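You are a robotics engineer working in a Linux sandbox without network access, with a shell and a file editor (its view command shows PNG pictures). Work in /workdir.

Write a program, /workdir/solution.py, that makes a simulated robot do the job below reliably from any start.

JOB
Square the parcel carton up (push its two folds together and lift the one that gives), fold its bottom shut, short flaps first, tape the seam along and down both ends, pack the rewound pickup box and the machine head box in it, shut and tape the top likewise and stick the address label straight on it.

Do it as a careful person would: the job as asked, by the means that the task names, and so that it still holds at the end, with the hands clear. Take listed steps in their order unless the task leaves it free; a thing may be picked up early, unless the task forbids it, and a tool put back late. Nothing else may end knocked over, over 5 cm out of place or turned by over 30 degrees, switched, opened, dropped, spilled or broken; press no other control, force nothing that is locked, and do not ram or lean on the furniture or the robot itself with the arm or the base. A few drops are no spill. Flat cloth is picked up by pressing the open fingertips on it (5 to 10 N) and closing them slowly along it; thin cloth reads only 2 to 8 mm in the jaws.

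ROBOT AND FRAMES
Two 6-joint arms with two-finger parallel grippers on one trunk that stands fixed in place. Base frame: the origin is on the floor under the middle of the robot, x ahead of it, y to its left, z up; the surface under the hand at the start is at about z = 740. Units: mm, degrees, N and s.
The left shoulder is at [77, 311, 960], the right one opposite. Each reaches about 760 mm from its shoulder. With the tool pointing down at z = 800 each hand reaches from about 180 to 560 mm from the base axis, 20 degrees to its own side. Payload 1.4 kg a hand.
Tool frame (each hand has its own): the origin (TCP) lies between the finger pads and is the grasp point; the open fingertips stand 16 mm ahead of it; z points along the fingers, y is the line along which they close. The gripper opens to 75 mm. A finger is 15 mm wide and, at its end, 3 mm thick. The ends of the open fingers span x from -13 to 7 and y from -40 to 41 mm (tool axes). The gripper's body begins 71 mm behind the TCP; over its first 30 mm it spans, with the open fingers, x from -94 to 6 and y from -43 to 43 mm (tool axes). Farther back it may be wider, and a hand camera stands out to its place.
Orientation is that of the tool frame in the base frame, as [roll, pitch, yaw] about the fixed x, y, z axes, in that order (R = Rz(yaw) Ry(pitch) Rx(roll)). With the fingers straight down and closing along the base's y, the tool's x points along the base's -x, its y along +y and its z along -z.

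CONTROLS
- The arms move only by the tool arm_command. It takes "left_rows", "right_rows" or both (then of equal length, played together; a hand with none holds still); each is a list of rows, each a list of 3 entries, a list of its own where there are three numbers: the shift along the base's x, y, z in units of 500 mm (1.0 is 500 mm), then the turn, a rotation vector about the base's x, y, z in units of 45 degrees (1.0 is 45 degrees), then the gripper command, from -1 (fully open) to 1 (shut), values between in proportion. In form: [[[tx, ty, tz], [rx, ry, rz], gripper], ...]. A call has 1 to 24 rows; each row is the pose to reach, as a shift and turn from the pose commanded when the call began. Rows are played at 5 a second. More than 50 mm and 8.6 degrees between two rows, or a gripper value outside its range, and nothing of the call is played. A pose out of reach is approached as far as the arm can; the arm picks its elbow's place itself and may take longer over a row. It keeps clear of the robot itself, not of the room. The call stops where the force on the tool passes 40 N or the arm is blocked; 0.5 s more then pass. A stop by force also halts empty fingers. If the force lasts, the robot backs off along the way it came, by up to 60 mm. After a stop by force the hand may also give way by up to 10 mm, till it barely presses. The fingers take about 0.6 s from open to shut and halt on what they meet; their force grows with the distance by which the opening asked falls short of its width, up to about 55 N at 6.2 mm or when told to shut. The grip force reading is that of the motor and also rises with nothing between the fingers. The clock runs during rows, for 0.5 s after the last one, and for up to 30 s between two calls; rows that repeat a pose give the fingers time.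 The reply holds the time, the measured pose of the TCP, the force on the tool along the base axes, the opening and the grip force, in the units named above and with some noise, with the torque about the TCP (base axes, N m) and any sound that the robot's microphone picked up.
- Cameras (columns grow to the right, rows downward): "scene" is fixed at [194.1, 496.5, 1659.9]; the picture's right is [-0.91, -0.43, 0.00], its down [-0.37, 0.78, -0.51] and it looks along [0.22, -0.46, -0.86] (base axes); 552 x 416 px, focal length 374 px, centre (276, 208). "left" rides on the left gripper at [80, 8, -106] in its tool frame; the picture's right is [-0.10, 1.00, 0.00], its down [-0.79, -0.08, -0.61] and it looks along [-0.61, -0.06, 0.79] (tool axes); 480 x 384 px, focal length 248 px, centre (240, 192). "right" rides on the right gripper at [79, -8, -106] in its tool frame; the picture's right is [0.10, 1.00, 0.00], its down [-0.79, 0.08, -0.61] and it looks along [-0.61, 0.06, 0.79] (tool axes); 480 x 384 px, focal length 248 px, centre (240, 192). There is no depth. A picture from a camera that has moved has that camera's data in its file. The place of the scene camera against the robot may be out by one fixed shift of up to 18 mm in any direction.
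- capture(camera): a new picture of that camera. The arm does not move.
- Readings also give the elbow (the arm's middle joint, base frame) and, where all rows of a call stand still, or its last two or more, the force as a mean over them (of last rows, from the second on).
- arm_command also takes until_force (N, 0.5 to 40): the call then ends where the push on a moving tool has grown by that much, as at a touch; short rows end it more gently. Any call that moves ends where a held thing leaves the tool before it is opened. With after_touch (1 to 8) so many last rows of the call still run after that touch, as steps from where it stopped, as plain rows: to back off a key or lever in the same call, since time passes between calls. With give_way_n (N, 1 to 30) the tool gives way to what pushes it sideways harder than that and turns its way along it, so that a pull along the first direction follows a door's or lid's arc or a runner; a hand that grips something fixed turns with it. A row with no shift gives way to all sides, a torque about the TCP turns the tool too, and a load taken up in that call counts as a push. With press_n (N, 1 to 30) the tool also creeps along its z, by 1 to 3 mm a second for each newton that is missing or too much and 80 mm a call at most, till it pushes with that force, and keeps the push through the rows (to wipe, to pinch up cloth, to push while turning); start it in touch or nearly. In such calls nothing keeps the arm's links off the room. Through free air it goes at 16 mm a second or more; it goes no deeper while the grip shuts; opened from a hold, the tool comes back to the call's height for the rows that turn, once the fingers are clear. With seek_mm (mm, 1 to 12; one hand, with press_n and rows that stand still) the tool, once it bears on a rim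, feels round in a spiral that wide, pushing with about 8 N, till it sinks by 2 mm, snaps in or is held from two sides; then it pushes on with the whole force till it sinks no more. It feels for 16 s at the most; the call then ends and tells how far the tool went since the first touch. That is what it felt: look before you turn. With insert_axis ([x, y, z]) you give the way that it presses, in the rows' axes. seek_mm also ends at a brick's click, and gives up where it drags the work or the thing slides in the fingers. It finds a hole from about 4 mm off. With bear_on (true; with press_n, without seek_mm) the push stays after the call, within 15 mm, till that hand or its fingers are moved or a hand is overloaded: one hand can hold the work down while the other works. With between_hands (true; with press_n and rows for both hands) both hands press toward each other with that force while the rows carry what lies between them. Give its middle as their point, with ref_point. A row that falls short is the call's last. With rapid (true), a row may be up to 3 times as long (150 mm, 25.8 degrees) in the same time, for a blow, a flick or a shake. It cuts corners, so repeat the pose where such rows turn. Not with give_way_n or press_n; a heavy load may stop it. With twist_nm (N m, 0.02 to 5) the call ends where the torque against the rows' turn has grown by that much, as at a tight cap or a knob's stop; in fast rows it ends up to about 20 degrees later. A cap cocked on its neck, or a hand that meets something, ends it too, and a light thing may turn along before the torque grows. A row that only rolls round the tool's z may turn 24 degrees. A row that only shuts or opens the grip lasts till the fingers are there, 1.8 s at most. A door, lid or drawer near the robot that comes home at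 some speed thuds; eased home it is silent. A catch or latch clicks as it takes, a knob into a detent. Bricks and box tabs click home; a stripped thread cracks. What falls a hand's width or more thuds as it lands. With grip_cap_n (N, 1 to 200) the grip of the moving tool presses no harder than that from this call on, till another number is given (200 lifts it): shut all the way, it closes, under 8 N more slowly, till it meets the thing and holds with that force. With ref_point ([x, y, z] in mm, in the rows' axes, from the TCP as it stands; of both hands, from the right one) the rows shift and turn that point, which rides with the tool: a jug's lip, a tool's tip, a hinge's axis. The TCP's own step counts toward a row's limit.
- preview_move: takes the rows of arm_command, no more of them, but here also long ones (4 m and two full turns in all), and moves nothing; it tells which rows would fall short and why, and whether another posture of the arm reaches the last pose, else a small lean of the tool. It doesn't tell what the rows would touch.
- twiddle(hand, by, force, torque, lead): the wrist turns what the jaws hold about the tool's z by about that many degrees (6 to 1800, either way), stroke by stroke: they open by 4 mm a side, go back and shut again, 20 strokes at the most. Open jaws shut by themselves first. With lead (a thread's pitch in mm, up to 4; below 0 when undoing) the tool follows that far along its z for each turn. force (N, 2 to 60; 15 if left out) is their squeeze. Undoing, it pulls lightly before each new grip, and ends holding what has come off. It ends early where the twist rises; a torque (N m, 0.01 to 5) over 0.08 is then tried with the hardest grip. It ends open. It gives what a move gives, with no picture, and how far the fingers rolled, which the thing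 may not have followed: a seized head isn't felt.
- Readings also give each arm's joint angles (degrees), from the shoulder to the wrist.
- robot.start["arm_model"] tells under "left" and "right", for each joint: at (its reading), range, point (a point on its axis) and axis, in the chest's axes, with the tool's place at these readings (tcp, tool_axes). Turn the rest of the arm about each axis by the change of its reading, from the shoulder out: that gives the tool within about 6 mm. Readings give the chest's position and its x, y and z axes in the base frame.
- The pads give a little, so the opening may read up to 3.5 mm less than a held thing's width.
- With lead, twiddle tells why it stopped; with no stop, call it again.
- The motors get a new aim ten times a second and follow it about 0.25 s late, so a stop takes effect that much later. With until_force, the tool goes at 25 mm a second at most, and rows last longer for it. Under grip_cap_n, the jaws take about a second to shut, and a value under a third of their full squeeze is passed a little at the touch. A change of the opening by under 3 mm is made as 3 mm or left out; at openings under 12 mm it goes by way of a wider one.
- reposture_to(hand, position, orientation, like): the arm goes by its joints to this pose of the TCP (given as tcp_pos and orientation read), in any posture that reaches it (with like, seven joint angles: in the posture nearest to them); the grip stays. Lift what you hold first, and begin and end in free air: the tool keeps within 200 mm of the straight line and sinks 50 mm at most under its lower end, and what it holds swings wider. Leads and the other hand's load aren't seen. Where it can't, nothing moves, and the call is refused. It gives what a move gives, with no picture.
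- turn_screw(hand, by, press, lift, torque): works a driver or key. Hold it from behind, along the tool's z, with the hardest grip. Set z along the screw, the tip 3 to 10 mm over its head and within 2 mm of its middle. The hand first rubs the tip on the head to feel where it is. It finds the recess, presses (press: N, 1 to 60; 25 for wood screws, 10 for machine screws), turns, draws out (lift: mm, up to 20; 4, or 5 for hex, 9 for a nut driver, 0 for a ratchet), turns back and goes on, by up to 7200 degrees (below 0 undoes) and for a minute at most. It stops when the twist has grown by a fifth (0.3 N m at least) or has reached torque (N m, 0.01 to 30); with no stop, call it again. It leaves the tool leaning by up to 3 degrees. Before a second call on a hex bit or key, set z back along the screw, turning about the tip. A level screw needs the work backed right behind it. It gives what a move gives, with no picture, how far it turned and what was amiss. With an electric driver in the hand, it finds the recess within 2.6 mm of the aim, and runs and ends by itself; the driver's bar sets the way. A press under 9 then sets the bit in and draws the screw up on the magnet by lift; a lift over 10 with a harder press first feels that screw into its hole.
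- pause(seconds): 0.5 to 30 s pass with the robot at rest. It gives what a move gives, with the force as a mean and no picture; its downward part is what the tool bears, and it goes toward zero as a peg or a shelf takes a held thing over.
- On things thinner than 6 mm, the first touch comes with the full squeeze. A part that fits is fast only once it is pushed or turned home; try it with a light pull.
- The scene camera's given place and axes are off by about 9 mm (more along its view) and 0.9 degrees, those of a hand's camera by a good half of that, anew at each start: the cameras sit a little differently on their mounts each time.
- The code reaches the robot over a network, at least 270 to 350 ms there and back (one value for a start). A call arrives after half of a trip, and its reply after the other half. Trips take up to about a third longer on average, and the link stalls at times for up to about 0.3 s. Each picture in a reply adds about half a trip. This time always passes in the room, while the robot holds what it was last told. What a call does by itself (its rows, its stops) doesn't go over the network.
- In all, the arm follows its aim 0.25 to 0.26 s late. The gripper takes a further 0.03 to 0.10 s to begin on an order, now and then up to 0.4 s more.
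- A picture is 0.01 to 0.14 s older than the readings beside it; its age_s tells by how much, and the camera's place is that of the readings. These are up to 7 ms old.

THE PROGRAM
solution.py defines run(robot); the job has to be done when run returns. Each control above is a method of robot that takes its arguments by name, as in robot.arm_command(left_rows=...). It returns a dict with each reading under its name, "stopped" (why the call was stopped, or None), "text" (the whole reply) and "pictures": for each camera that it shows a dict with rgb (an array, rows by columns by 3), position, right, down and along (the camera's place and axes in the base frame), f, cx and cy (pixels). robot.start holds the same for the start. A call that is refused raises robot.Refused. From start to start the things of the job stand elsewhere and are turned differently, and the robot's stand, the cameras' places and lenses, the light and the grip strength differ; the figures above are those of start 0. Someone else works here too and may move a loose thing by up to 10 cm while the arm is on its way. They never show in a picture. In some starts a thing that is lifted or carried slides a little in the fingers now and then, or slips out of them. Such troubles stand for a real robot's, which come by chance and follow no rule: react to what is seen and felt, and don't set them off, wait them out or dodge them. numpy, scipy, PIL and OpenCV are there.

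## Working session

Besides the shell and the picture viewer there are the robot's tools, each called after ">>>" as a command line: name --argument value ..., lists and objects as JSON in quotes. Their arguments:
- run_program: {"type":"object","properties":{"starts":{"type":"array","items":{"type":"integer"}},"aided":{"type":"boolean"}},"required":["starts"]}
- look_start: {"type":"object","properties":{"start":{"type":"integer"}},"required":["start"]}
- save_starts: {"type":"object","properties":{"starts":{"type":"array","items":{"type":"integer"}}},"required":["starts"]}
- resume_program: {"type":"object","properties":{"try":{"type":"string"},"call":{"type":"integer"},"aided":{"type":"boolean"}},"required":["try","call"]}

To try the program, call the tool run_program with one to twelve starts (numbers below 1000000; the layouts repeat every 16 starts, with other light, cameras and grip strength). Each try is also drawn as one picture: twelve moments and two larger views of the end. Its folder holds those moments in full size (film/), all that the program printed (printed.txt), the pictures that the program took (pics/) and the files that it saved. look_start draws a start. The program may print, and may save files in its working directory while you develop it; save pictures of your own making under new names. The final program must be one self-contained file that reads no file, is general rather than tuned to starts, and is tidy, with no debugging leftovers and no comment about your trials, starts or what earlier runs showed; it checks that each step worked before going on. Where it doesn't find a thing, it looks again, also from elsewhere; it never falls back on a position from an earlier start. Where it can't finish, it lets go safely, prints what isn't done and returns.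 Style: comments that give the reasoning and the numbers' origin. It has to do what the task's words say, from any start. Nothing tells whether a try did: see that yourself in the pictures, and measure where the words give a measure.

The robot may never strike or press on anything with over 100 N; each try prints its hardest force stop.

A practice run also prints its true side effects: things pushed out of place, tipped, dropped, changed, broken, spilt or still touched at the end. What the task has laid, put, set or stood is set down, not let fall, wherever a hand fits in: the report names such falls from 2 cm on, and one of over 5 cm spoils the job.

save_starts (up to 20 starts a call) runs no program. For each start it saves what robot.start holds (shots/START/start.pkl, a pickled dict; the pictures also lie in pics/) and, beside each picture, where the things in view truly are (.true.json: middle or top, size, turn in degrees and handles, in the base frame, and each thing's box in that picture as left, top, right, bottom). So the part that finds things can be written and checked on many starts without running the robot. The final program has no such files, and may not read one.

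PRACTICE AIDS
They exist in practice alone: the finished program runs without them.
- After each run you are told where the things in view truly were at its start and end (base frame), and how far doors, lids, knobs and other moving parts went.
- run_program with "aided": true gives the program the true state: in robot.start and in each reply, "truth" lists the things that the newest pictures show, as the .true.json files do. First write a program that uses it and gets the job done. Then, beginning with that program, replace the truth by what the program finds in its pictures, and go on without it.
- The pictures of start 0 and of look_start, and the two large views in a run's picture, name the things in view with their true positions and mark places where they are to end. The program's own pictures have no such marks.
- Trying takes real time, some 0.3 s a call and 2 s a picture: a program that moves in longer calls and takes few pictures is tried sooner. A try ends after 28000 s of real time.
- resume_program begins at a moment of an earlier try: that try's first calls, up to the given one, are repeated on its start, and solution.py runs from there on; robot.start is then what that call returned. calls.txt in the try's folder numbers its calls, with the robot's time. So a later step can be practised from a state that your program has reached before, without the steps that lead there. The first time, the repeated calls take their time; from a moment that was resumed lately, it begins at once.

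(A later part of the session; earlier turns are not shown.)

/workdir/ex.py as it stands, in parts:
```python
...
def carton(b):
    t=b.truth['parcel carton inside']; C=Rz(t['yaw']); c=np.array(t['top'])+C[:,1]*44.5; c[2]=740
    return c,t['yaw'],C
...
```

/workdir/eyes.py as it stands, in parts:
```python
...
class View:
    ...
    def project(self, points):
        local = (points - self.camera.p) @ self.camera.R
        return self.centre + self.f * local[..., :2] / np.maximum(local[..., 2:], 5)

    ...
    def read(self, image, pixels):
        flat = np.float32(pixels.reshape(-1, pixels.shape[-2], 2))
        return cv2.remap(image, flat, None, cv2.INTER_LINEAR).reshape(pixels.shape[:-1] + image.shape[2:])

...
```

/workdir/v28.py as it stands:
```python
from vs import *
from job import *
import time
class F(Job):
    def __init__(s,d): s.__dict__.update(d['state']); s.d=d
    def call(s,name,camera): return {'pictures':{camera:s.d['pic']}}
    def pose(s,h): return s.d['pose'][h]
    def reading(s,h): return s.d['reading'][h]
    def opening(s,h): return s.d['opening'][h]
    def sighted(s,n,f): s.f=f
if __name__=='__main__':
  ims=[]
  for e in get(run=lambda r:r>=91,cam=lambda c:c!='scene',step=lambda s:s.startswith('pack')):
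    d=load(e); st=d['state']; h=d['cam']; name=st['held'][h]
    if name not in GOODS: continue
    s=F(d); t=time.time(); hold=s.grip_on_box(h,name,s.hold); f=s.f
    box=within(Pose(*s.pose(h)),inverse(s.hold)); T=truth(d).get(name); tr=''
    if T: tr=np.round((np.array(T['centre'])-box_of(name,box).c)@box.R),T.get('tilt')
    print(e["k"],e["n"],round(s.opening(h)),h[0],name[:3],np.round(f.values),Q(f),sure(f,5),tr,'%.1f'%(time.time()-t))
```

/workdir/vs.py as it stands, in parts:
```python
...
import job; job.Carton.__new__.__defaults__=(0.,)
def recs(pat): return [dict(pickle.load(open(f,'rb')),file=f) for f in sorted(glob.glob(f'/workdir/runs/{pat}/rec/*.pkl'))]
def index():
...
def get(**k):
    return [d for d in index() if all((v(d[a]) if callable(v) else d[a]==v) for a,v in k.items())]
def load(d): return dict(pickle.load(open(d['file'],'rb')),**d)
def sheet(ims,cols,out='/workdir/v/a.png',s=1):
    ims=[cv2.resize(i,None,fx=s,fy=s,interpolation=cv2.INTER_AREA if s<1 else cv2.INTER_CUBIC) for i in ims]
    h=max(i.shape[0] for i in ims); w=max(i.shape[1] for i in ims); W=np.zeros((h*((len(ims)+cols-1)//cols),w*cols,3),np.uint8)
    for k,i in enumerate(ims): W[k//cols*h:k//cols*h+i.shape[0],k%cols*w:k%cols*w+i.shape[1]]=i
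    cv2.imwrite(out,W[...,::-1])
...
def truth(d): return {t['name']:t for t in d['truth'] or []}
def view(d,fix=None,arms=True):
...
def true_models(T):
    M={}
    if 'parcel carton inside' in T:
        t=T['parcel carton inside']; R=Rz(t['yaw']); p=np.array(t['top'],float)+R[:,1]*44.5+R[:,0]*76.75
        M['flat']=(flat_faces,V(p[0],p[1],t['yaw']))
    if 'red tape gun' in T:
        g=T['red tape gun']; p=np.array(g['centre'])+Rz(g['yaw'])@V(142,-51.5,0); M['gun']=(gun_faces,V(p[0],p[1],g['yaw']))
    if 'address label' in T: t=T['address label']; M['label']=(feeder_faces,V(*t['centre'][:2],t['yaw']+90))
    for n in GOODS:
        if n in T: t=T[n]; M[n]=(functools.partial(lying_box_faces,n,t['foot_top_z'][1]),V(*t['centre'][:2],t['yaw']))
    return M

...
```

```bash
cd /workdir; for d in runs/097_*; do echo "### $d"; sed -n '/== stick_label/,$p' $d/log.txt | grep -E "label|laid|pinned|released" | grep -v "^==" | cut -c1-120 | grep -E "see|plan .* labelling"; done
```

```text
### runs/097_start128
### runs/097_start129
   plan left labelling (45, 58, -90, 0, 1, 180) 15
   plan left labelling (30, 58, -90, 0, -1, 180) 14
   see #693 laid 1v [424 -225 -81] err[-5 10 1] z[845.0, 875.0] askew 2 o0.64 i0.93 s0.86
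   see #709 label 1v [420 -223 -85] err[-6 8 -0] z[845.0, 846.0] askew -1 o1.00 i0.99 s1.00
   see #725 label 1v [420 -223 -85] err[-6 8 -0] z[845.0, 846.0] askew -1 o1.00 i0.99 s1.00
### runs/097_start130
   plan left labelling (-30, 70, 90, 40, 1, 180) 15
   see #580 laid 1v [308 -156 -63] err[-0 5 -5] z[845.0, 865.0] askew -1 o1.00 i0.95 s0.61
   see #585 laid 1v [309 -158 -56] err[-1 6 -3] z[845.0, 865.0] askew 4 o0.91 i0.95 s0.66
   see #602 label 1v [308 -156 -53] err[-2 6 0] z[845.0, 845.0] askew 4 o1.00 i0.99 s1.00
   see #618 label 1v [308 -156 -52] err[-2 6 1] z[845.0, 845.0] askew 4 o1.00 i0.98 s1.00
### runs/097_start131
   plan left labelling (0, 58, 90, 0, -1, 180) 14
   see #556 laid 1v [382 -106 -54] err[-4 7 -1] z[845.0, 866.0] askew 0 o0.92 i0.99 s0.72
   see #572 label 1v [382 -106 -53] err[-2 5 0] z[845.0, 847.0] askew 0 o1.00 i1.00 s1.00
   see #588 label 1v [382 -106 -53] err[-2 5 0] z[845.0, 847.0] askew 0 o1.00 i1.00 s1.00
### runs/097_start132
   plan right labelling (-30, 58, 90, 0, -1, 0) 14
   see #653 laid 1v [403 -99 125] err[-5 -3 1] z[845.0, 875.0] askew -4 o0.76 i0.97 s0.91
   see #658 laid 1v [404 -100 129] err[-6 -3 1] z[845.0, 875.0] askew 0 o0.85 i0.97 s0.92
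   see #674 label 1v [404 -101 130] err[-8 -1 0] z[845.0, 846.0] askew 2 o1.00 i1.00 s1.00
   see #690 label 1v [404 -101 130] err[-8 -1 0] z[845.0, 846.0] askew 2 o1.00 i1.00 s1.00
### runs/097_start133
   plan right labelling (-60, 58, 90, 0, 1, 0) 15
   see #602 laid 1v [347 -166 134] err[14 -14 7] z[842.0, 878.0] askew 1 o0.63 i0.85 s0.88
   see #607 laid 1v [326 -146 125] err[8 -5 -0] z[842.0, 871.0] askew -2 o0.55 i0.90 s0.91
   see #624 label 1v [327 -139 120] err[4 1 0] z[845.0, 847.0] askew -7 o1.00 i0.99 s1.00
   see #640 label 1v [327 -138 120] err[4 2 0] z[845.0, 845.0] askew -7 o1.00 i0.99 s1.00
### runs/097_start136
   plan left labelling (-15, 70, 90, 40, -1, 180) 16
   see #652 laid 1v [423 -100 -53] err[2 3 1] z[845.0, 865.0] askew -1 o1.00 i1.00 s0.87
   see #668 label 1v [423 -100 -54] err[2 1 0] z[845.0, 846.0] askew -1 o1.00 i0.99 s1.00
   see #684 label 1v [423 -100 -54] err[2 1 0] z[845.0, 845.0] askew -1 o1.00 i0.99 s1.00
### runs/097_start137
   plan left labelling (0, 70, -90, 40, -1, 180) 16
   see #563 laid 1v [407 -88 -58] err[-8 -2 -7] z[845.0, 862.0] askew 0 o0.30 i0.98 s0.88 e3
   see #579 label 1v [411 -86 -51] err[-3 -2 -1] z[845.0, 846.0] askew 1 o0.62 i0.98 s1.00
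   see #595 label 1v [411 -86 -51] err[-3 -2 -1] z[845.0, 845.0] askew 1 o0.62 i0.98 s1.00
### runs/097_start138
   plan left labelling (60, 45, -90, 40, -1, 180) 11
   see #684 laid 1v [406 -65 -87] err[-3 -3 0] z[845.0, 873.0] askew -8 o0.86 i0.96 s0.92
   see #689 laid 1v [401 -15 -80] err[-4 35 3] z[845.0, 885.0] askew -8 o0.53 i0.55 s0.56 e5
   see #705 label 1v [399 -16 -83] err[-1 -4 -0] z[845.0, 846.0] askew -8 o1.00 i1.00 s1.00
   see #722 label 1v [399 -16 -83] err[-1 -4 -0] z[845.0, 846.0] askew -8 o1.00 i1.00 s1.00
### runs/097_start140
   plan right labelling (-45, 58, 90, 0, 1, 0) 15
   see #720 laid 1v [328 -273 119] err[-7 -3 2] z[845.0, 876.0] askew -4 o0.94 i0.94 s0.91
   see #737 label 1v [329 -273 119] err[-8 0 -0] z[845.0, 846.0] askew -2 o1.00 i0.98 s1.00
   see #753 label 1v [329 -273 119] err[-8 0 -0] z[845.0, 845.0] askew -2 o1.00 i0.98 s1.00
### runs/097_start141
   plan left labelling (30, 70, -90, 40, -1, 180) 16
   see #691 laid 1v [353 -27 -47] err[-208 -241 43] z[827.0, 864.0] askew -40 o0.27 i0.40 s0.18 e28
   see #707 label 1v [402 -12 -50] err[-159 -226 40] z[827.0, 864.0] askew -40 o0.00 i0.41 s1.00 e22
   see #711 label 2v [358 -29 -53] err[-203 -243 37] z[827.0, 864.0] askew -40 o0.09 i0.34 s0.72 e12
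   see #718 label 3v [312 -55 -38] err[-249 -269 -38] z[827.0, 864.0] askew -40 o0.04 i0.11 s0.52 e14
   see #725 label 4v [350 -18 -54] err[-211 -232 36] z[827.0, 864.0] askew -40 o0.05 i0.20 s0.65 e4
   see #732 label 4v [396 -2 -43] err[-165 -216 -43] z[827.0, 864.0] askew -40 o0.00 i0.22 s0.97 e14
   see #745 label 1v [398 -10 -42] err[-163 -224 -42] z[827.0, 864.0] askew -40 o0.00 i0.41 s1.00 e17
   see #751 label 2v [360 -34 -50] err[-201 -248 40] z[827.0, 864.0] askew -40 o0.13 i0.32 s0.72 e9
   see #757 label 3v [325 -35 -50] err[-236 -249 40] z[827.0, 864.0] askew -40 o0.06 i0.12 s0.59 e8
   see #764 label 4v [325 -35 -50] err[-236 -249 40] z[827.0, 864.0] askew -40 o0.05 i0.12 s0.48 e8
   see #771 label 4v [348 -115 -59] err[-213 -329 31] z[827.0, 864.0] askew -40 o0.04 i0.06 s0.68 e9
   see #784 label 1v [398 -12 -42] err[-163 -226 -42] z[827.0, 864.0] askew -40 o0.00 i0.38 s1.00 e19
   see #788 label 2v [470 -8 -50] err[-91 -222 40] z[827.0, 864.0] askew -40 o0.16 i0.48 s1.00 e28
   see #795 label 3v [469 -8 -56] err[-92 -222 34] z[827.0, 864.0] askew -40 o0.10 i0.33 s1.00 e26
   see #802 label 4v [469 -8 -55] err[-92 -222 35] z[827.0, 864.0] askew -40 o0.07 i0.31 s1.00 e26
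   see #808 label 4v [481 -20 -50] err[-80 -234 40] z[827.0, 864.0] askew -40 o0.02 i0.24 s0.88 e23
   see #821 label 1v [398 -8 -42] err[-163 -222 -42] z[827.0, 864.0] askew -40 o0.00 i0.40 s1.00 e20
   see #828 label 2v [351 -13 -58] err[-210 -227 32] z[827.0, 864.0] askew -40 o0.05 i0.32 s0.71 e20
   see #835 label 3v [478 -13 -43] err[-83 -227 -43] z[827.0, 864.0] askew -40 o0.03 i0.32 s0.74 e21
   see #842 label 4v [477 -13 -45] err[-84 -227 -45] z[827.0, 864.0] askew -40 o0.02 i0.27 s0.81 e20
   see #849 label 4v [477 -12 -44] err[-84 -226 -44] z[827.0, 864.0] askew -40 o0.03 i0.22 s0.83 e22
   see #862 label 1v [399 -10 -42] err[-162 -224 -42] z[827.0, 864.0] askew -40 o0.00 i0.39 s1.00 e24
   see #867 label 2v [358 -29 -53] err[-203 -243 37] z[827.0, 864.0] askew -40 o0.09 i0.32 s0.71 e12
   see #874 label 3v [362 -36 -50] err[-199 -250 40] z[827.0, 864.0] askew -40 o0.08 i0.20 s0.81 e19
   see #882 label 4v [358 -29 -53] err[-203 -243 37] z[827.0, 864.0] askew -40 o0.04 i0.19 s0.70 e11
   see #890 label 4v [348 -115 -59] err[-213 -329 31] z[827.0, 864.0] askew -40 o0.05 i0.06 s0.66 e10
### runs/097_start142
   plan left labelling (0, 58, -90, 0, -1, 180) 14
   see #561 laid 1v [357 -168 -63] err[-5 -3 0] z[845.0, 865.0] askew -2 o0.86 i0.94 s0.93
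   see #579 label 1v [357 -168 -63] err[-4 -5 -0] z[845.0, 846.0] askew -2 o1.00 i0.98 s1.00
   see #597 label 1v [357 -168 -63] err[-4 -5 -0] z[845.0, 846.0] askew -2 o1.00 i0.98 s1.00
```

```bash
cd /workdir; for k in 141 138 133 130; do echo "### $k"; sed -n '/== stick_label/,/== press_label/p' runs/097_start$k/log.txt | cut -c1-150; done; cat v32.py
```

```text
### 141
== stick_label3 call 674 t1399 real 2548 | bB=90 bT=90 fB=90 fT=90 lB=90 lT=90 lW=90 rB=90 rT=90 in[423 -134 748] y-50 t90
   plan left labelling (30, 70, -90, 40, -1, 180) 16
   see #681 feeder 2v [562 231 -91] err[1 17 -1] o0.42 i0.63 s0.83
   see #681 feeder 2v [562 231 -91] err[1 17 -1] o0.42 i0.63 s0.83
#682 t1416 at label l:e[-1 1 -2]F[0 -0 0]o30 r:e[2 -1 -0]F[-0 0 0]o75 
#686 t1423 peeled l:e[-1 -2 2]F[0 0 0]o0 | bB=90 bT=90 fB=90 fT=90 lB=90 lT=90 lW=90 rB=90 rT=90 in[423 -134 748] y-50 t90
   see #691 laid 1v [353 -27 -47] err[-208 -241 43] z[827.0, 864.0] askew -40 o0.27 i0.40 s0.18 e28
#692 t1443 laid l:e[1 -1 2]F[-0 1 0]o0 | bB=90 bT=90 fB=90 fT=90 lB=90 lT=90 lW=90 rB=90 rT=90 in[423 -134 748] y-50 t90
   plan right dabbing (60, 15, 0) 47
#696 t1453 pinned r:e[-5 -4 -1]F[0 0 -6]o0 | bB=90 bT=90 fB=90 fT=90 lB=90 lT=90 lW=90 rB=90 rT=90 in[423 -134 748] y-50 t90
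#701 t1460 released l:e[1 2 -5]F[-2 1 0]o14 r:e[0 -2 -5]F[-0 0 2]o0 | bB=90 bT=90 fB=90 fT=90 lB=90 lT=90 lW=90 rB=90 rT=90 in[423 -134 748] y-50 t90
== press_label3 call 701 t1460 real 2618 | bB=90 bT=90 fB=90 fT=90 lB=90 lT=90 lW=90 rB=90 rT=90 in[423 -134 748] y-50 t90
### 138
== stick_label3 call 652 t1328 real 2430 | bB=90 bT=90 fB=90 fT=90 lB=90 lT=90 lW=90 rB=90 rT=90 in[352 -121 748] y-55 t90
   plan right swinging (30, 20, 90) 4
   see #660 carton 2v [349 -126 124 90 90 90 90 90]  o0.87 i0.90 s0.66
   see #667 carton 1v [393 -107 101 91 90 90 90 90]  o0.89 i0.98 s1.00
   plan left labelling (60, 45, -90, 40, -1, 180) 11
   see #674 feeder 2v [445 210 -156] err[1 -1 0] o0.75 i0.72 s0.60
   see #674 feeder 2v [445 210 -156] err[1 -1 0] o0.75 i0.72 s0.60
#675 t1379 at label l:e[-1 2 -3]F[0 0 1]o30 r:e[2 0 -2]F[-0 -0 1]o74 
#679 t1385 peeled l:e[26 3 -43]F[-1 1 1]o0 | bB=90 bT=90 fB=90 fT=90 lB=90 lT=90 lW=90 rB=90 rT=90 in[352 -121 748] y-55 t90
   see #684 laid 1v [406 -65 -87] err[-3 -3 0] z[845.0, 873.0] askew -8 o0.86 i0.96 s0.92
#685 t1405 laid l:e[1 -2 8]F[3 -2 -4]o0 | bB=90 bT=90 fB=90 fT=90 lB=90 lT=90 lW=90 rB=90 rT=90 in[352 -121 748] y-55 t90
   see #689 laid 1v [401 -15 -80] err[-4 35 3] z[845.0, 885.0] askew -8 o0.53 i0.55 s0.56 e5
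#690 t1415 laid l:e[-0 -23 20]F[1 3 -2]o0 | bB=90 bT=90 fB=90 fT=90 lB=90 lT=90 lW=90 rB=90 rT=90 in[352 -121 748] y-55 t90
   plan right dabbing (60, 15, 0) 30
#694 t1426 pinned r:e[-4 -5 -1]F[1 1 -6]o0 | bB=90 bT=90 fB=90 fT=90 lB=90 lT=90 lW=90 rB=90 rT=90 in[352 -121 748] y-55 t90
#699 t1433 released l:e[-3 1 -5]F[-1 1 1]o14 r:e[0 -0 -5]F[-0 -0 2]o0 | bB=90 bT=90 fB=90 fT=90 lB=90 lT=90 lW=90 rB=90 rT=90 in[352 -121 748] y-55 t9
== press_label3 call 699 t1433 real 2725 | bB=90 bT=90 fB=90 fT=90 lB=90 lT=90 lW=90 rB=90 rT=90 in[352 -121 748] y-55 t90
### 133
== stick_label3 call 585 t1179 real 2251 | bB=90 bT=90 fB=90 fT=90 lB=90 lT=90 lW=90 rB=90 rT=90 in[355 -144 748] y-54 t90
   plan right labelling (-60, 58, 90, 0, 1, 0) 15
   see #593 feeder 2v [376 188 162] err[6 2 -0] o0.71 i0.66 s0.67
#594 t1201 at label l:e[-1 -2 -0]F[0 0 0]o75 r:e[0 -1 1]F[-0 1 -0]o30 
#598 t1207 peeled r:e[1 0 6]F[-1 -1 -1]o0 | bB=90 bT=90 fB=90 fT=90 lB=90 lT=90 lW=90 rB=90 rT=90 in[355 -144 748] y-54 t90
   see #602 laid 1v [347 -166 134] err[14 -14 7] z[842.0, 878.0] askew 1 o0.63 i0.85 s0.88
#603 t1222 laid r:e[0 1 2]F[0 0 -1]o0 | bB=90 bT=90 fB=90 fT=90 lB=90 lT=90 lW=90 rB=90 rT=90 in[355 -144 748] y-54 t90
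   see #607 laid 1v [326 -146 125] err[8 -5 -0] z[842.0, 871.0] askew -2 o0.55 i0.90 s0.91
#608 t1234 laid r:e[2 1 3]F[-0 -0 -1]o0 | bB=90 bT=90 fB=90 fT=90 lB=90 lT=90 lW=90 rB=90 rT=90 in[355 -144 748] y-54 t90
   plan left dabbing (-60, 15, -90) 45
#613 t1246 pinned l:e[-1 4 1]F[0 -2 -7]o0 | bB=90 bT=90 fB=90 fT=90 lB=90 lT=90 lW=90 rB=90 rT=90 in[355 -144 748] y-54 t90
#618 t1254 released l:e[0 2 -7]F[-0 1 2]o0 r:e[-1 -0 -3]F[-1 -1 1]o14 | bB=90 bT=90 fB=90 fT=90 lB=90 lT=90 lW=90 rB=90 rT=90 in[355 -144 748] y-54 t9
== press_label3 call 618 t1254 real 2378 | bB=90 bT=90 fB=90 fT=90 lB=90 lT=90 lW=90 rB=90 rT=90 in[355 -144 748] y-54 t90
### 130
== stick_label3 call 563 t1141 real 2168 | bB=90 bT=90 fB=90 fT=90 lB=90 lT=90 lW=90 rB=90 rT=90 in[354 -179 748] y-57 t90
   plan left labelling (-30, 70, 90, 40, 1, 180) 15
   see #570 feeder 2v [502 229 86] err[0 5 -0] o0.63 i0.69 s0.86
#571 t1157 at label l:e[-1 -0 -3]F[1 -0 0]o30 r:e[2 0 1]F[0 -0 -1]o74 
#575 t1164 peeled l:e[39 -34 -30]F[-1 -0 0]o0 | bB=90 bT=90 fB=90 fT=90 lB=90 lT=90 lW=90 rB=90 rT=90 in[354 -179 748] y-57 t90
   see #580 laid 1v [308 -156 -63] err[-0 5 -5] z[845.0, 865.0] askew -1 o1.00 i0.95 s0.61
#581 t1185 laid l:e[1 -0 4]F[0 -1 -1]o0 | bB=90 bT=90 fB=90 fT=90 lB=90 lT=90 lW=90 rB=90 rT=90 in[354 -179 748] y-57 t90
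   see #585 laid 1v [309 -158 -56] err[-1 6 -3] z[845.0, 865.0] askew 4 o0.91 i0.95 s0.66
#586 t1195 laid l:e[1 -2 3]F[-1 1 0]o0 | bB=90 bT=90 fB=90 fT=90 lB=90 lT=90 lW=90 rB=90 rT=90 in[354 -179 748] y-57 t90
   plan right dabbing (30, 15, 0) 47
#590 t1203 pinned r:e[-6 -3 0]F[1 1 -8]o0 | bB=90 bT=90 fB=90 fT=90 lB=90 lT=90 lW=90 rB=90 rT=90 in[354 -179 748] y-57 t90
#595 t1210 released l:e[-1 2 -2]F[1 -2 -1]o14 r:e[2 -1 -0]F[-0 0 0]o0 | bB=90 bT=90 fB=90 fT=90 lB=90 lT=90 lW=90 rB=90 rT=90 in[354 -179 748] y-57 t9
== press_label3 call 595 t1210 real 2307 | bB=90 bT=90 fB=90 fT=90 lB=90 lT=90 lW=90 rB=90 rT=90 in[354 -179 748] y-57 t90
import sys
from vs import *
ims=[]
for a in sys.argv[2:]:
    k,n=a.split(':'); d=pickle.load(open(f'runs/{k if "_" in k else "094_start"+k}/rec/{int(n):04d}.pkl','rb')); ims.append(d['pic']['rgb']); w=d['state']['want']
    print(a,d['cam'],*[f"{h[0]} p{np.round(d['pose'][h][0])} e{np.round(d['pose'][h][0]-w[h].p)} turn{np.round(log(d['pose'][h][1]@w[h].R.T))} q{np.round(ik(h,*d['reading'][h])[0])} o{d['opening'][h]:.0f}" for h in HANDS if h==d['cam'] or d['cam']=='scene'])
sheet(ims,int(sys.argv[1]))
```

View /workdir/runs/097_start138/film.png

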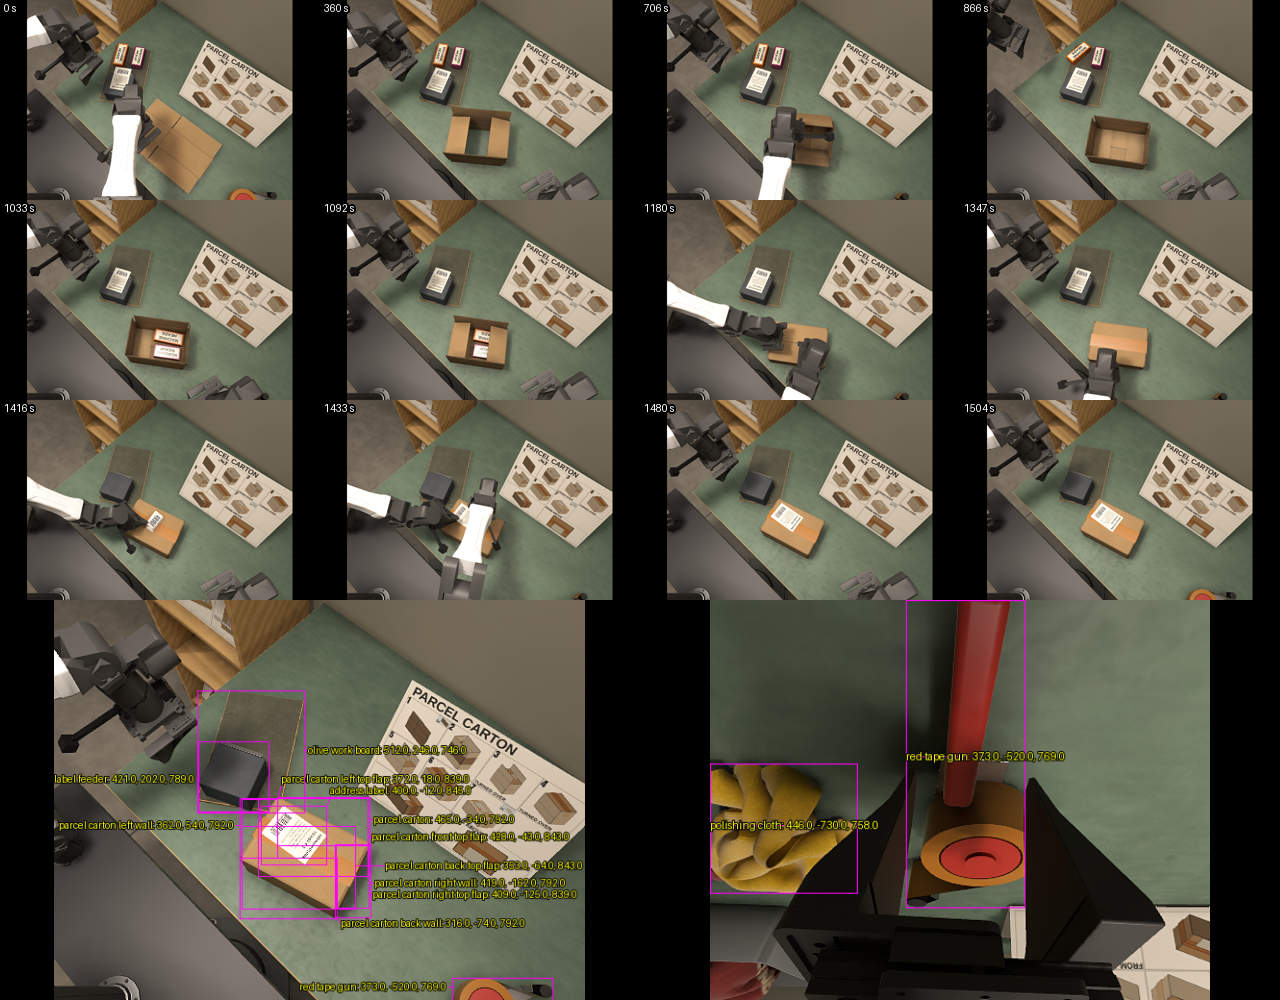

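```bash
cd /workdir; export OMP_NUM_THREADS=1; cat > v40.py <<'EOF'
"""crops round the parcel top: python v40.py cols run:n ..."""
import sys
from vs import *
from v28 import F
ims=[]
for a in sys.argv[2:]:
    k,n=a.split(':'); f=sorted(glob.glob(f'runs/*{k}/rec/{int(n):04d}.pkl'))[-1]; d=pickle.load(open(f,'rb')); s=F(d); v=s.view(d['cam'])
    im=d['pic']['rgb']
    if d['cam']=='scene':
        c=s.label.p if a.endswith(' ') else s.carton.top(20,0); u=np.int32(v.project(c)); im=im[max(u[1]-55,0):u[1]+55,max(u[0]-70,0):u[0]+70]; im=cv2.resize(im,(420,330),interpolation=cv2.INTER_CUBIC)
    else: im=cv2.resize(im,(420,330))
    im=im.copy(); cv2.putText(im,a+' '+d['tag'],(4,14),0,.5,(255,255,0),1); ims.append(im)
sheet(ims,int(sys.argv[1]))
EOF
grep -n "def sheet" -A8 vs.py; python v40.py 4 start133:602 start133:607 start133:613 start133:618 start138:684 start138:689 start138:694 start138:699 start130:580 start130:585 start141:691 start141:681
```

```text
17:def sheet(ims,cols,out='/workdir/v/a.png',s=1):
18-    ims=[cv2.resize(i,None,fx=s,fy=s,interpolation=cv2.INTER_AREA if s<1 else cv2.INTER_CUBIC) for i in ims]
19-    h=max(i.shape[0] for i in ims); w=max(i.shape[1] for i in ims); W=np.zeros((h*((len(ims)+cols-1)//cols),w*cols,3),np.uint8)
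20-    for k,i in enumerate(ims): W[k//cols*h:k//cols*h+i.shape[0],k%cols*w:k%cols*w+i.shape[1]]=i
21-    cv2.imwrite(out,W[...,::-1])
22-from eyes import *
23-def truth(d): return {t['name']:t for t in d['truth'] or []}
24-def view(d,fix=None,arms=True):
25-    if d['cam']!='scene': v=View(d['pic'],(8,3))
```

View /workdir/v/a.png

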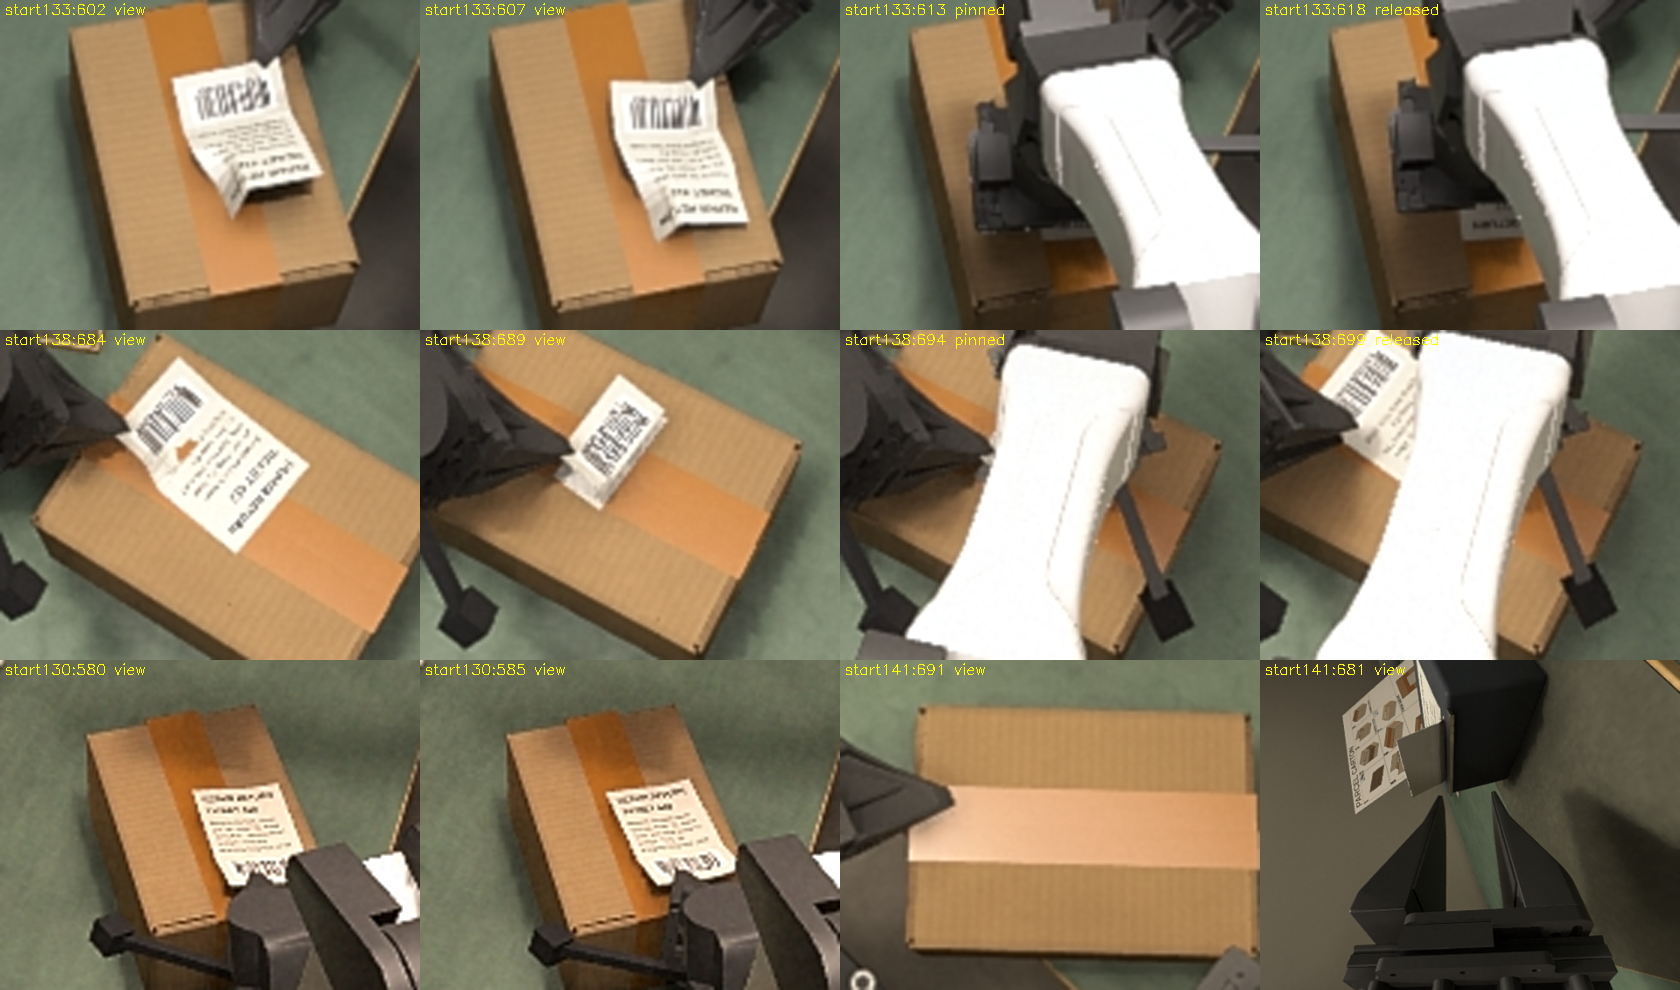

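```bash
cd /workdir; export OMP_NUM_THREADS=1; cat > v41.py <<'EOF'
from vs import *
import sys
for run in sorted(glob.glob('runs/097_*')):
    last=None; out=[]
    for f in sorted(glob.glob(run+'/rec/*.pkl')):
        d=pickle.load(open(f,'rb')); T=truth(d); L=T.get('address label')
        if not L: continue
        key=(tuple(np.round(L['centre'])),tuple(L['foot_top_z']))
        if last is None or np.abs(np.r_[key[0],key[1]]-np.r_[last[0],last[1]]).max()>2:
            out.append(f"{d['n']}:{d['step'][:9]}:{d['tag'][:5]} {np.int32(key[0]).tolist()} z{np.int32(key[1]).tolist()} y{L['yaw']:.0f}"); last=key
    print(run[-3:],' | '.join(out).replace(', ',','))
print(L)
EOF
python v41.py
```

```text
128 5:survey:view [450,134,827] z[826,828] y96
129 5:survey:view [374,55,827] z[826,828] y126 | 124:square_up:view [363,80,827] z[826,828] y136 | 689:stick_lab:peele [415,132,887] z[843,931] y140 | 693:stick_lab:view [429,-235,860] z[845,875] y-172 | 703:stick_lab:relea [426,-231,845] z[845,846] y-175
130 5:survey:view [502,224,827] z[826,828] y-4 | 575:stick_lab:peele [547,113,861] z[817,905] y-6 | 580:stick_lab:view [308,-161,855] z[845,865] y-148 | 585:stick_lab:view [310,-164,855] z[845,865] y-143 | 595:stick_lab:relea [310,-162,845] z[845,845] y-143
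131 6:survey:view [602,283,827] z[826,828] y-80 | 553:stick_lab:peele [532,273,891] z[853,929] y-80 | 556:stick_lab:view [386,-113,855] z[845,866] y-143 | 566:stick_lab:relea [384,-111,846] z[845,847] y-143
132 6:survey:view [401,305,827] z[826,828] y21 | 649:stick_lab:peele [417,240,879] z[834,924] y16 | 653:stick_lab:view [408,-96,860] z[845,875] y34 | 669:stick_lab:relea [412,-100,845] z[845,846] y40
133 5:survey:view [370,186,827] z[826,828] y72 | 598:stick_lab:peele [413,156,869] z[833,905] y63 | 602:stick_lab:view [333,-152,860] z[842,878] y37 | 607:stick_lab:view [318,-141,857] z[842,871] y35 | 613:stick_lab:pinne [322,-138,856] z[845,867] y30 | 618:stick_lab:relea [323,-140,846] z[845,847] y30
136 5:survey:view [752,162,827] z[826,828] y-62 | 648:stick_lab:peele [693,136,895] z[863,926] y-64 | 652:stick_lab:view [421,-103,855] z[845,865] y-144 | 662:stick_lab:relea [421,-101,845] z[845,846] y-144
137 6:survey:view [617,121,827] z[826,828] y-105 | 560:stick_lab:peele [551,135,898] z[869,928] y-105 | 563:stick_lab:view [415,-86,853] z[845,862] y-141 | 573:stick_lab:relea [414,-84,845] z[845,846] y-140
138 6:survey:view [456,210,827] z[826,828] y123 | 100:square_up:view [444,211,827] z[826,828] y114 | 679:stick_lab:peele [546,260,829] z[769,890] y141 | 684:stick_lab:view [409,-62,859] z[845,873] y-177 | 689:stick_lab:view [405,-50,865] z[845,885] y-173 | 699:stick_lab:relea [400,-12,845] z[845,846] y-173
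140 5:survey:view [354,124,827] z[826,828] y41 | 716:stick_lab:peele [388,68,882] z[837,926] y35 | 720:stick_lab:view [335,-270,860] z[845,876] y27 | 731:stick_lab:relea [337,-273,845] z[845,846] y29
141 6:survey:view [561,227,827] z[826,828] y180 | 473:pack2:view [561,214,846] z[827,864] y180
142 6:survey:view [435,115,827] z[826,828] y179 | 557:stick_lab:peele [435,183,890] z[853,927] y179 | 561:stick_lab:view [362,-165,855] z[845,865] y-153 | 572:stick_lab:relea [361,-163,845] z[845,846] y-153
{'name': 'address label', 'centre': [361.0, -163.0, 845.0], 'size': [76.0, 114.0, 0.0], 'yaw': -153.0, 'tilt': 0, 'foot_top_z': [845.0, 846.0]}
```

```bash
cd /workdir; export OMP_NUM_THREADS=1; sed -n '/== pack2/,/== fold_short/p' runs/097_start128/log.txt | cut -c1-170 | head -60; echo; sed -n '/== tape2/,$p' runs/097_start128/log.txt | cut -c1-200 | head -40
```

```text
== pack2 call 369 t780 real 1401 | bB=90 fB=90 lB=90 lW=90 rB=90 in[375 -153 748] y-57 t90
   plan left best_place (543, 319, 775, 18, 15, 0, -25, 0, 0) 19
   see #375 machine head box 2v [601 201 5] err[1 7 -1] o0.78 i0.74 s0.64
#378 t802 box taken l:e[-2 -1 -7]F[-0 0 2]o50 r:e[0 0 -1]F[-0 0 1]o75 
#381 t809 box down l:e[9 -0 18]F[1 -0 -6]o50 
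#385 t815 box put l:e[-2 -0 -3]F[-0 -0 1]o74 
   see #387 machine head box 2v [556 318 18] err[1 8 -1] o0.81 i0.72 s0.50
   see #387 machine head box 2v [556 318 18] err[1 8 -1] o0.81 i0.72 s0.50
== pack2 call 387 t815 real 1461 | bB=90 fB=90 lB=90 lW=90 rB=90 in[375 -153 748] y-57 t90
   plan left packing ('machine head box', 0, -24) -87
  TROUBLE the left hand finds no room for packing @ pack:998 plan:57 planned:39 planned:62
== regroup2 call 393 t815 real 1469 | bB=90 fB=90 lB=90 lW=90 rB=90 in[375 -153 748] y-57 t90
   see #403 carton 1v [371 -140 123 91 2 -2 2 0] err[-4 13 0 0 4 -2 1 -1] o0.77 i0.96 s1.00
== pack2 call 403 t833 real 1489 | bB=90 fB=90 lB=90 lW=90 rB=90 in[375 -153 748] y-57 t90
   plan left packing ('machine head box', 0, -24) -88
  TROUBLE the left hand finds no room for packing @ pack:998 plan:57 planned:39 planned:62
== regroup2 call 409 t833 real 1496 | bB=90 fB=90 lB=90 lW=90 rB=90 in[375 -153 748] y-57 t90
   see #418 carton 1v [371 -140 123 90 2 -2 2 0] err[-4 14 0 0 3 -3 1 -1] o0.78 i0.96 s1.00
== pack2 call 418 t844 real 1508 | bB=90 fB=90 lB=90 lW=90 rB=90 in[375 -153 748] y-57 t90
   plan left best_place (546, 321, 775, 13, 15, 0, 0, 0, 0) 20
   see #424 machine head box 2v [556 317 19] err[1 7 -0] o0.94 i0.86 s0.68
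#427 t867 box taken l:e[-3 -1 -8]F[-0 0 2]o50 r:e[1 -0 -1]F[-0 -0 1]o75 
#430 t871 box down l:e[1 -0 15]F[2 -0 -6]o50 
#434 t877 box put l:e[-2 -1 -4]F[-0 -0 1]o75 
   see #436 machine head box 2v [549 320 13] err[1 8 -0] o0.87 i0.85 s0.66
== pack2 call 436 t877 real 1565 | bB=90 fB=90 lB=90 lW=90 rB=90 in[375 -153 748] y-57 t90
   plan left packing ('machine head box', 180, -24) 9
   plan left ease (45, 0, 28, 0, 0) 20
   see #442 machine head box 2v [549 319 13] err[1 7 -0] o0.95 i0.89 s0.52
#445 t892 box taken l:e[-1 -2 -4]F[-1 -0 2]o50 r:e[-1 1 -1]F[-0 0 1]o75 
   see #446 carton 1v [373 -145 123 91 -1 2 3 -0] err[-2 9 0 1 0 1 2 -2] o0.87 i0.96 s0.87
   see #449 hold 1v [-1 0 3 -0 4 1]  o0.49 i0.97 s0.78 e4
   plan left packing ('machine head box', 180, -24) 9
#453 t910 box down l:e[4 -6 21]F[3 -3 -5]o50 
#457 t918 box put l:e[0 -2 5]F[-0 0 -1]o60 
   see #463 carton 1v [372 -140 123 91 3 -1 2 0] err[-4 13 0 1 5 -2 1 -1] o0.68 i0.94 s1.00
   see #464 machine head box 1v [429 -150 -60] err[-1 3 -1] o0.50 i0.84 s1.00 e4
== pack2 call 464 t930 real 1659 | bB=90 fB=90 lB=90 lW=90 rB=90 in[375 -153 748] y-57 t90
   plan left best_place (543, 319, 780, 18, 15, 0, -25, 0, -12) 10
   see #470 rewound pickup box 2v [609 110 5] err[0 5 -1] o0.82 i0.72 s0.56
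#473 t954 box taken l:e[-1 1 -9]F[-0 1 2]o53 r:e[-0 -0 -1]F[0 0 1]o75 
#476 t962 box down l:e[3 -2 19]F[3 0 -8]o52 
#480 t968 box put l:e[-2 -1 -3]F[-0 0 1]o75 
   see #482 rewound pickup box 2v [547 319 19] err[1 9 0] o0.74 i0.70 s0.54
== pack2 call 482 t968 real 1720 | bB=90 fB=90 lB=90 lW=90 rB=90 in[375 -153 748] y-57 t90
   plan left packing ('rewound pickup box', 180, 16) 14
   plan left ease (45, 0, 28, 0, 0) 20
   see #488 rewound pickup box 2v [547 317 19] err[1 7 -0] o0.79 i0.84 s0.51
#491 t982 box taken l:e[2 -1 -1]F[-1 -0 1]o52 r:e[-1 1 -1]F[0 -0 1]o75 
   see #492 carton 1v [371 -139 123 91 4 -2 2 0] err[-4 14 0 1 5 -3 1 -1] o0.72 i0.94 s0.82
   see #495 hold 1v [-1 -0 2 -1 5 0]  o0.82 i0.94 s0.86
   plan left packing ('rewound pickup box', 180, 4) 6
#499 t1000 box down l:e[4 -5 15]F[1 -2 -3]o52 
#503 t1008 box put l:e[-2 -2 3]F[0 0 -1]o62 
   see #509 carton 1v [371 -140 123 90 2 -2 2 0] err[-4 14 0 0 3 -2 1 -1] o0.85 i0.96 s0.98
   see #510 rewound pickup box 1v [376 -176 -60] err[-0 6 -4] o0.82 i0.85 s1.00 e3
== fold_short left2 call 510 t1020 real 1803 | bB=90 fB=90 lB=90 lW=90 rB=90 in[375 -153 748] y-57 t90

== tape2 call 578 t1171 real 2084 | bB=90 bT=90 fB=90 fT=90 lB=90 lT=90 lW=90 rB=90 rT=90 in[376 -153 748] y-57 t90
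   see #583 gun 2v [588 -602 32] err[-1 7 1] o0.70 i0.66 s0.64
#586 t1191 gun taken r:e[2 0 -3]F[-1 -0 1]o22 
   see #588 carton 2v [377 -146 124 90 90 90 90 90]  o0.89 i0.93 s0.60
  #590 ! heard: thud stopped in row 9 (right hand): the held thing left the tool; the commanded pose is now the measured one
  TROUBLE stopped in row 9 (right hand): the held thing left the tool; the commanded pose is now the measured one @ tape:775 lay_strip:833 go:76
== regroup2 call 593 t1206 real 2152 | bB=90 bT=90 fB=90 fT=90 lB=90 lT=90 lW=90 rB=90 rT=90 in[376 -153 748] y-57 t90
   see #597 gun 1v [489 -501 82] err[74 -11 -32] o0.59 i0.61 s0.70 e18
   plan right viewing (0, 80, 380, 60) 35
   see #601 gun 2v [489 -500 82] err[74 -11 -32] o0.44 i0.59 s0.42 e17
   plan right viewing (0, 80, 380, 60) 35
   see #605 gun 3v [488 -500 81] err[74 -11 -33] o0.40 i0.58 s0.38 e16
   plan right viewing (40, 80, 380, 105) 32
   see #609 gun 4v [517 -533 61] err[103 -44 -53] o0.36 i0.58 s0.31 e16
   plan right viewing (-40, 80, 380, 15) 33
   see #613 gun 4v [518 -535 60] err[104 -45 -54] o0.41 i0.56 s0.37 e15
  TROUBLE the gun is not found @ regroup:1265 find:372
== regroup2 call 613 t1237 real 2220 | bB=90 bT=90 fB=90 fT=90 lB=90 lT=90 lW=90 rB=90 rT=90 in[376 -153 748] y-57 t90
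   see #617 gun 1v [489 -501 81] err[75 -12 -33] o0.61 i0.61 s0.70 e18
   plan right viewing (0, 80, 380, 60) 35
   see #621 gun 2v [489 -501 81] err[75 -12 -33] o0.44 i0.58 s0.43 e17
   plan right viewing (0, 80, 380, 60) 35
   see #625 gun 3v [489 -501 81] err[75 -12 -33] o0.40 i0.58 s0.38 e16
   plan right viewing (40, 80, 380, 105) 32
   see #629 gun 4v [516 -532 62] err[102 -42 -52] o0.36 i0.59 s0.31 e17
   plan right viewing (-40, 80, 380, 15) 33
   see #633 gun 4v [519 -536 60] err[104 -46 -54] o0.42 i0.56 s0.37 e16
  TROUBLE the gun is not found @ regroup:1265 find:372
== regroup2 call 633 t1274 real 2292 | bB=90 bT=90 fB=90 fT=90 lB=90 lT=90 lW=90 rB=90 rT=90 in[376 -153 748] y-57 t90
   see #637 gun 1v [462 -485 96] err[48 4 -18] o0.39 i0.51 s1.00 e6
   plan right viewing (0, 80, 380, 60) 35
   see #641 gun 2v [467 -487 93] err[53 2 -21] o0.40 i0.53 s0.53 e6
   plan right viewing (0, 80, 380, 60) 35
   see #645 gun 3v [467 -487 93] err[53 2 -21] o0.38 i0.54 s0.45 e6
   plan right viewing (40, 70, 380, 120) 40
   see #649 gun 4v [462 -484 96] err[48 5 -18] o0.36 i0.55 s0.33 e6
   plan right viewing (-40, 80, 340, 30) 29
   see #653 gun 4v [463 -484 96] err[48 5 -18] o0.38 i0.62 s0.29 e6
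  TROUBLE the gun is not found @ regroup:1265 find:372
== regroup2 call 653 t1314 real 2378 | bB=90 bT=90 fB=90 fT=90 lB=90 lT=90 lW=90 rB=90 rT=90 in[376 -153 748] y-57 t90
```

View /workdir/runs/097_start128/film.png

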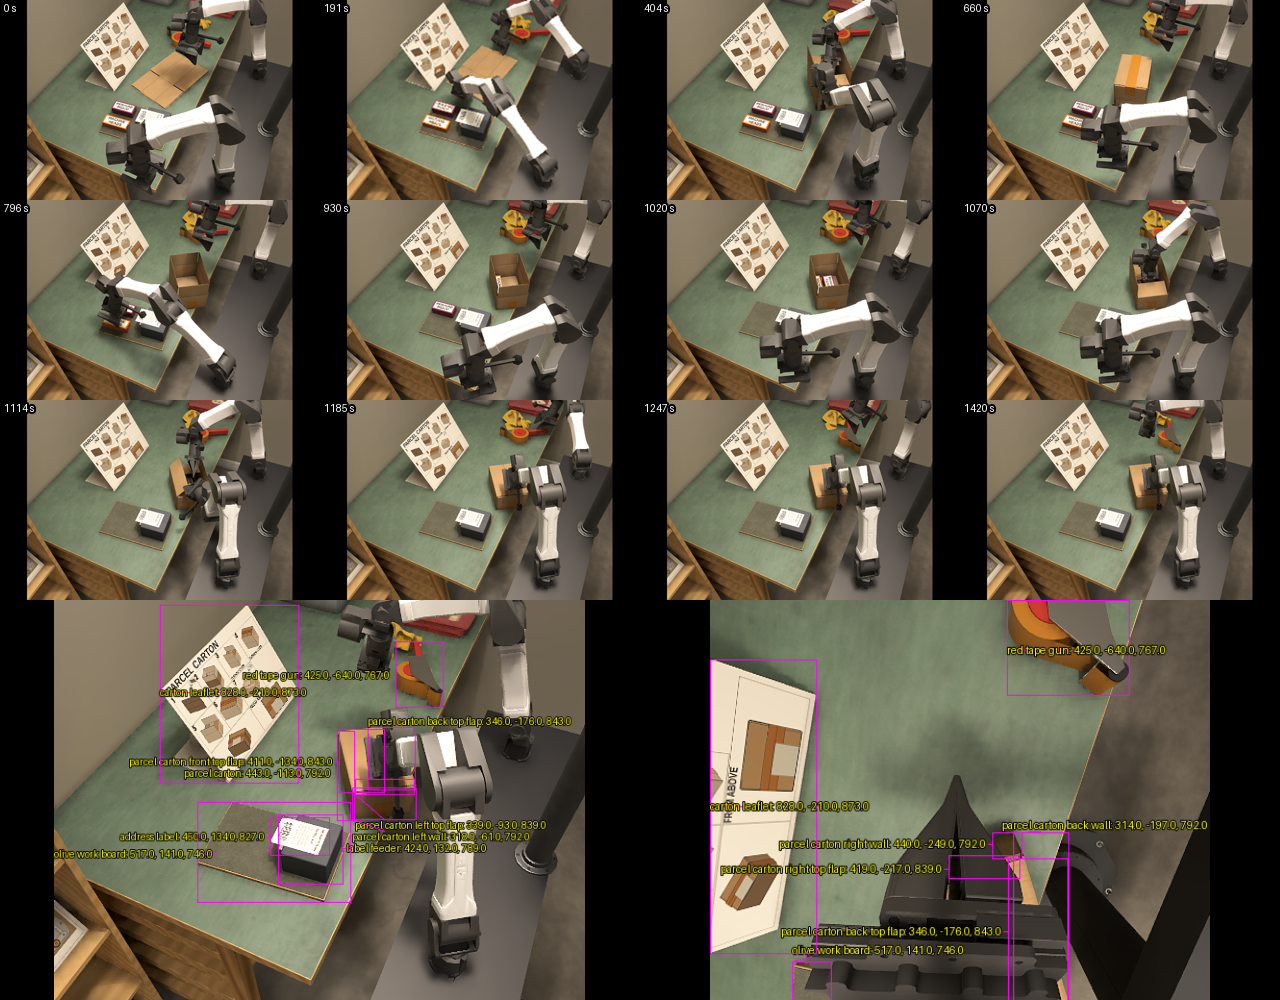

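```bash
cd /workdir; export OMP_NUM_THREADS=1; for d in runs/09[1247]_*; do awk -v d=$d '/^==/{s=$2" "$3} /taken/{t=$2; n=$1} /! .*left the tool/{print d, s, "taken",n,t, substr($0,1,50)}' $d/log.txt; done; ls -d runs/09[1247]_* | wc -l; python - <<'EOF'
from vs import *
for run in sorted(glob.glob('runs/09[1247]_*')):
    fs=sorted(glob.glob(run+'/rec/*.pkl')); last=None; out=[]
    L=open(run+'/log.txt').read()
    import re
    for m in re.finditer(r'#(\d+) ! .*left the tool',L):
        n=int(m.group(1))
        for f in fs:
            if int(f[-8:-4])>n:
                d=pickle.load(open(f,'rb')); T=truth(d); 
                if d['step'].startswith('regroup'):
                    for name in d['state']['lost']:
                        t=T.get({'gun':'red tape gun'}.get(name,name))
                        print(run[5:],n,name,t and {k:t[k] for k in t if k in('centre','yaw','tilt')})
                    break
EOF
```

```text
runs/092_start104 pack machine2 taken #417 t882   #418 ! stopped in row 4 (right hand): the held t
runs/092_start104 pack rewound2 taken #511 t1065   #512 ! stopped in row 1 (right hand): the held t
runs/092_start108 flare far2 taken #637 t1318   #661 ! stops so far: 3 stopped in row 6 (left ha
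runs/092_start111 pack machine2 taken #344 t738   #345 ! stopped in row 4 (left hand): the held th
runs/094_start114 pack rewound2 taken #439 t916   #441 ! stopped in row 5 (right hand): the held t
runs/094_start115 pack rewound2 taken #562 t1110   #564 ! stopped in row 1 (left hand): the held th
runs/094_start124 pack machine2 taken #378 t810   #380 ! stopped in row 1 (right hand): the held t
runs/097_start128 tape2 call taken #586 t1191   #590 ! heard: thud stopped in row 9 (right hand)
runs/097_start138 pack2 call taken #365 t778   #366 ! stopped in row 1 (left hand): the held th
runs/097_start138 pack2 call taken #409 t845   #411 ! stopped in row 5 (left hand): the held th
38
092_start104 418 machine head box {'centre': [627.0, 51.0, 769.0], 'yaw': 26.0, 'tilt': 0}
092_start104 512 rewound pickup box {'centre': [439.0, 114.0, 760.0], 'yaw': 20.0, 'tilt': 0}
092_start111 345 machine head box {'centre': [605.0, 175.0, 769.0], 'yaw': 78.0, 'tilt': 0}
094_start114 441 rewound pickup box {'centre': [520.0, 46.0, 772.0], 'yaw': 92.0, 'tilt': 0}
094_start115 564 rewound pickup box {'centre': [494.0, 302.0, 772.0], 'yaw': 8.0, 'tilt': 0}
094_start124 380 machine head box {'centre': [540.0, -138.0, 757.0], 'yaw': -85.0, 'tilt': 0}
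097_start128 590 gun {'centre': [425.0, -640.0, 767.0], 'yaw': 114.0, 'tilt': 176}
097_start138 366 machine head box {'centre': [554.0, 331.0, 769.0], 'yaw': -147.0, 'tilt': 0}
097_start138 411 machine head box {'centre': [563.0, 351.0, 769.0], 'yaw': 180.0, 'tilt': 0}
```

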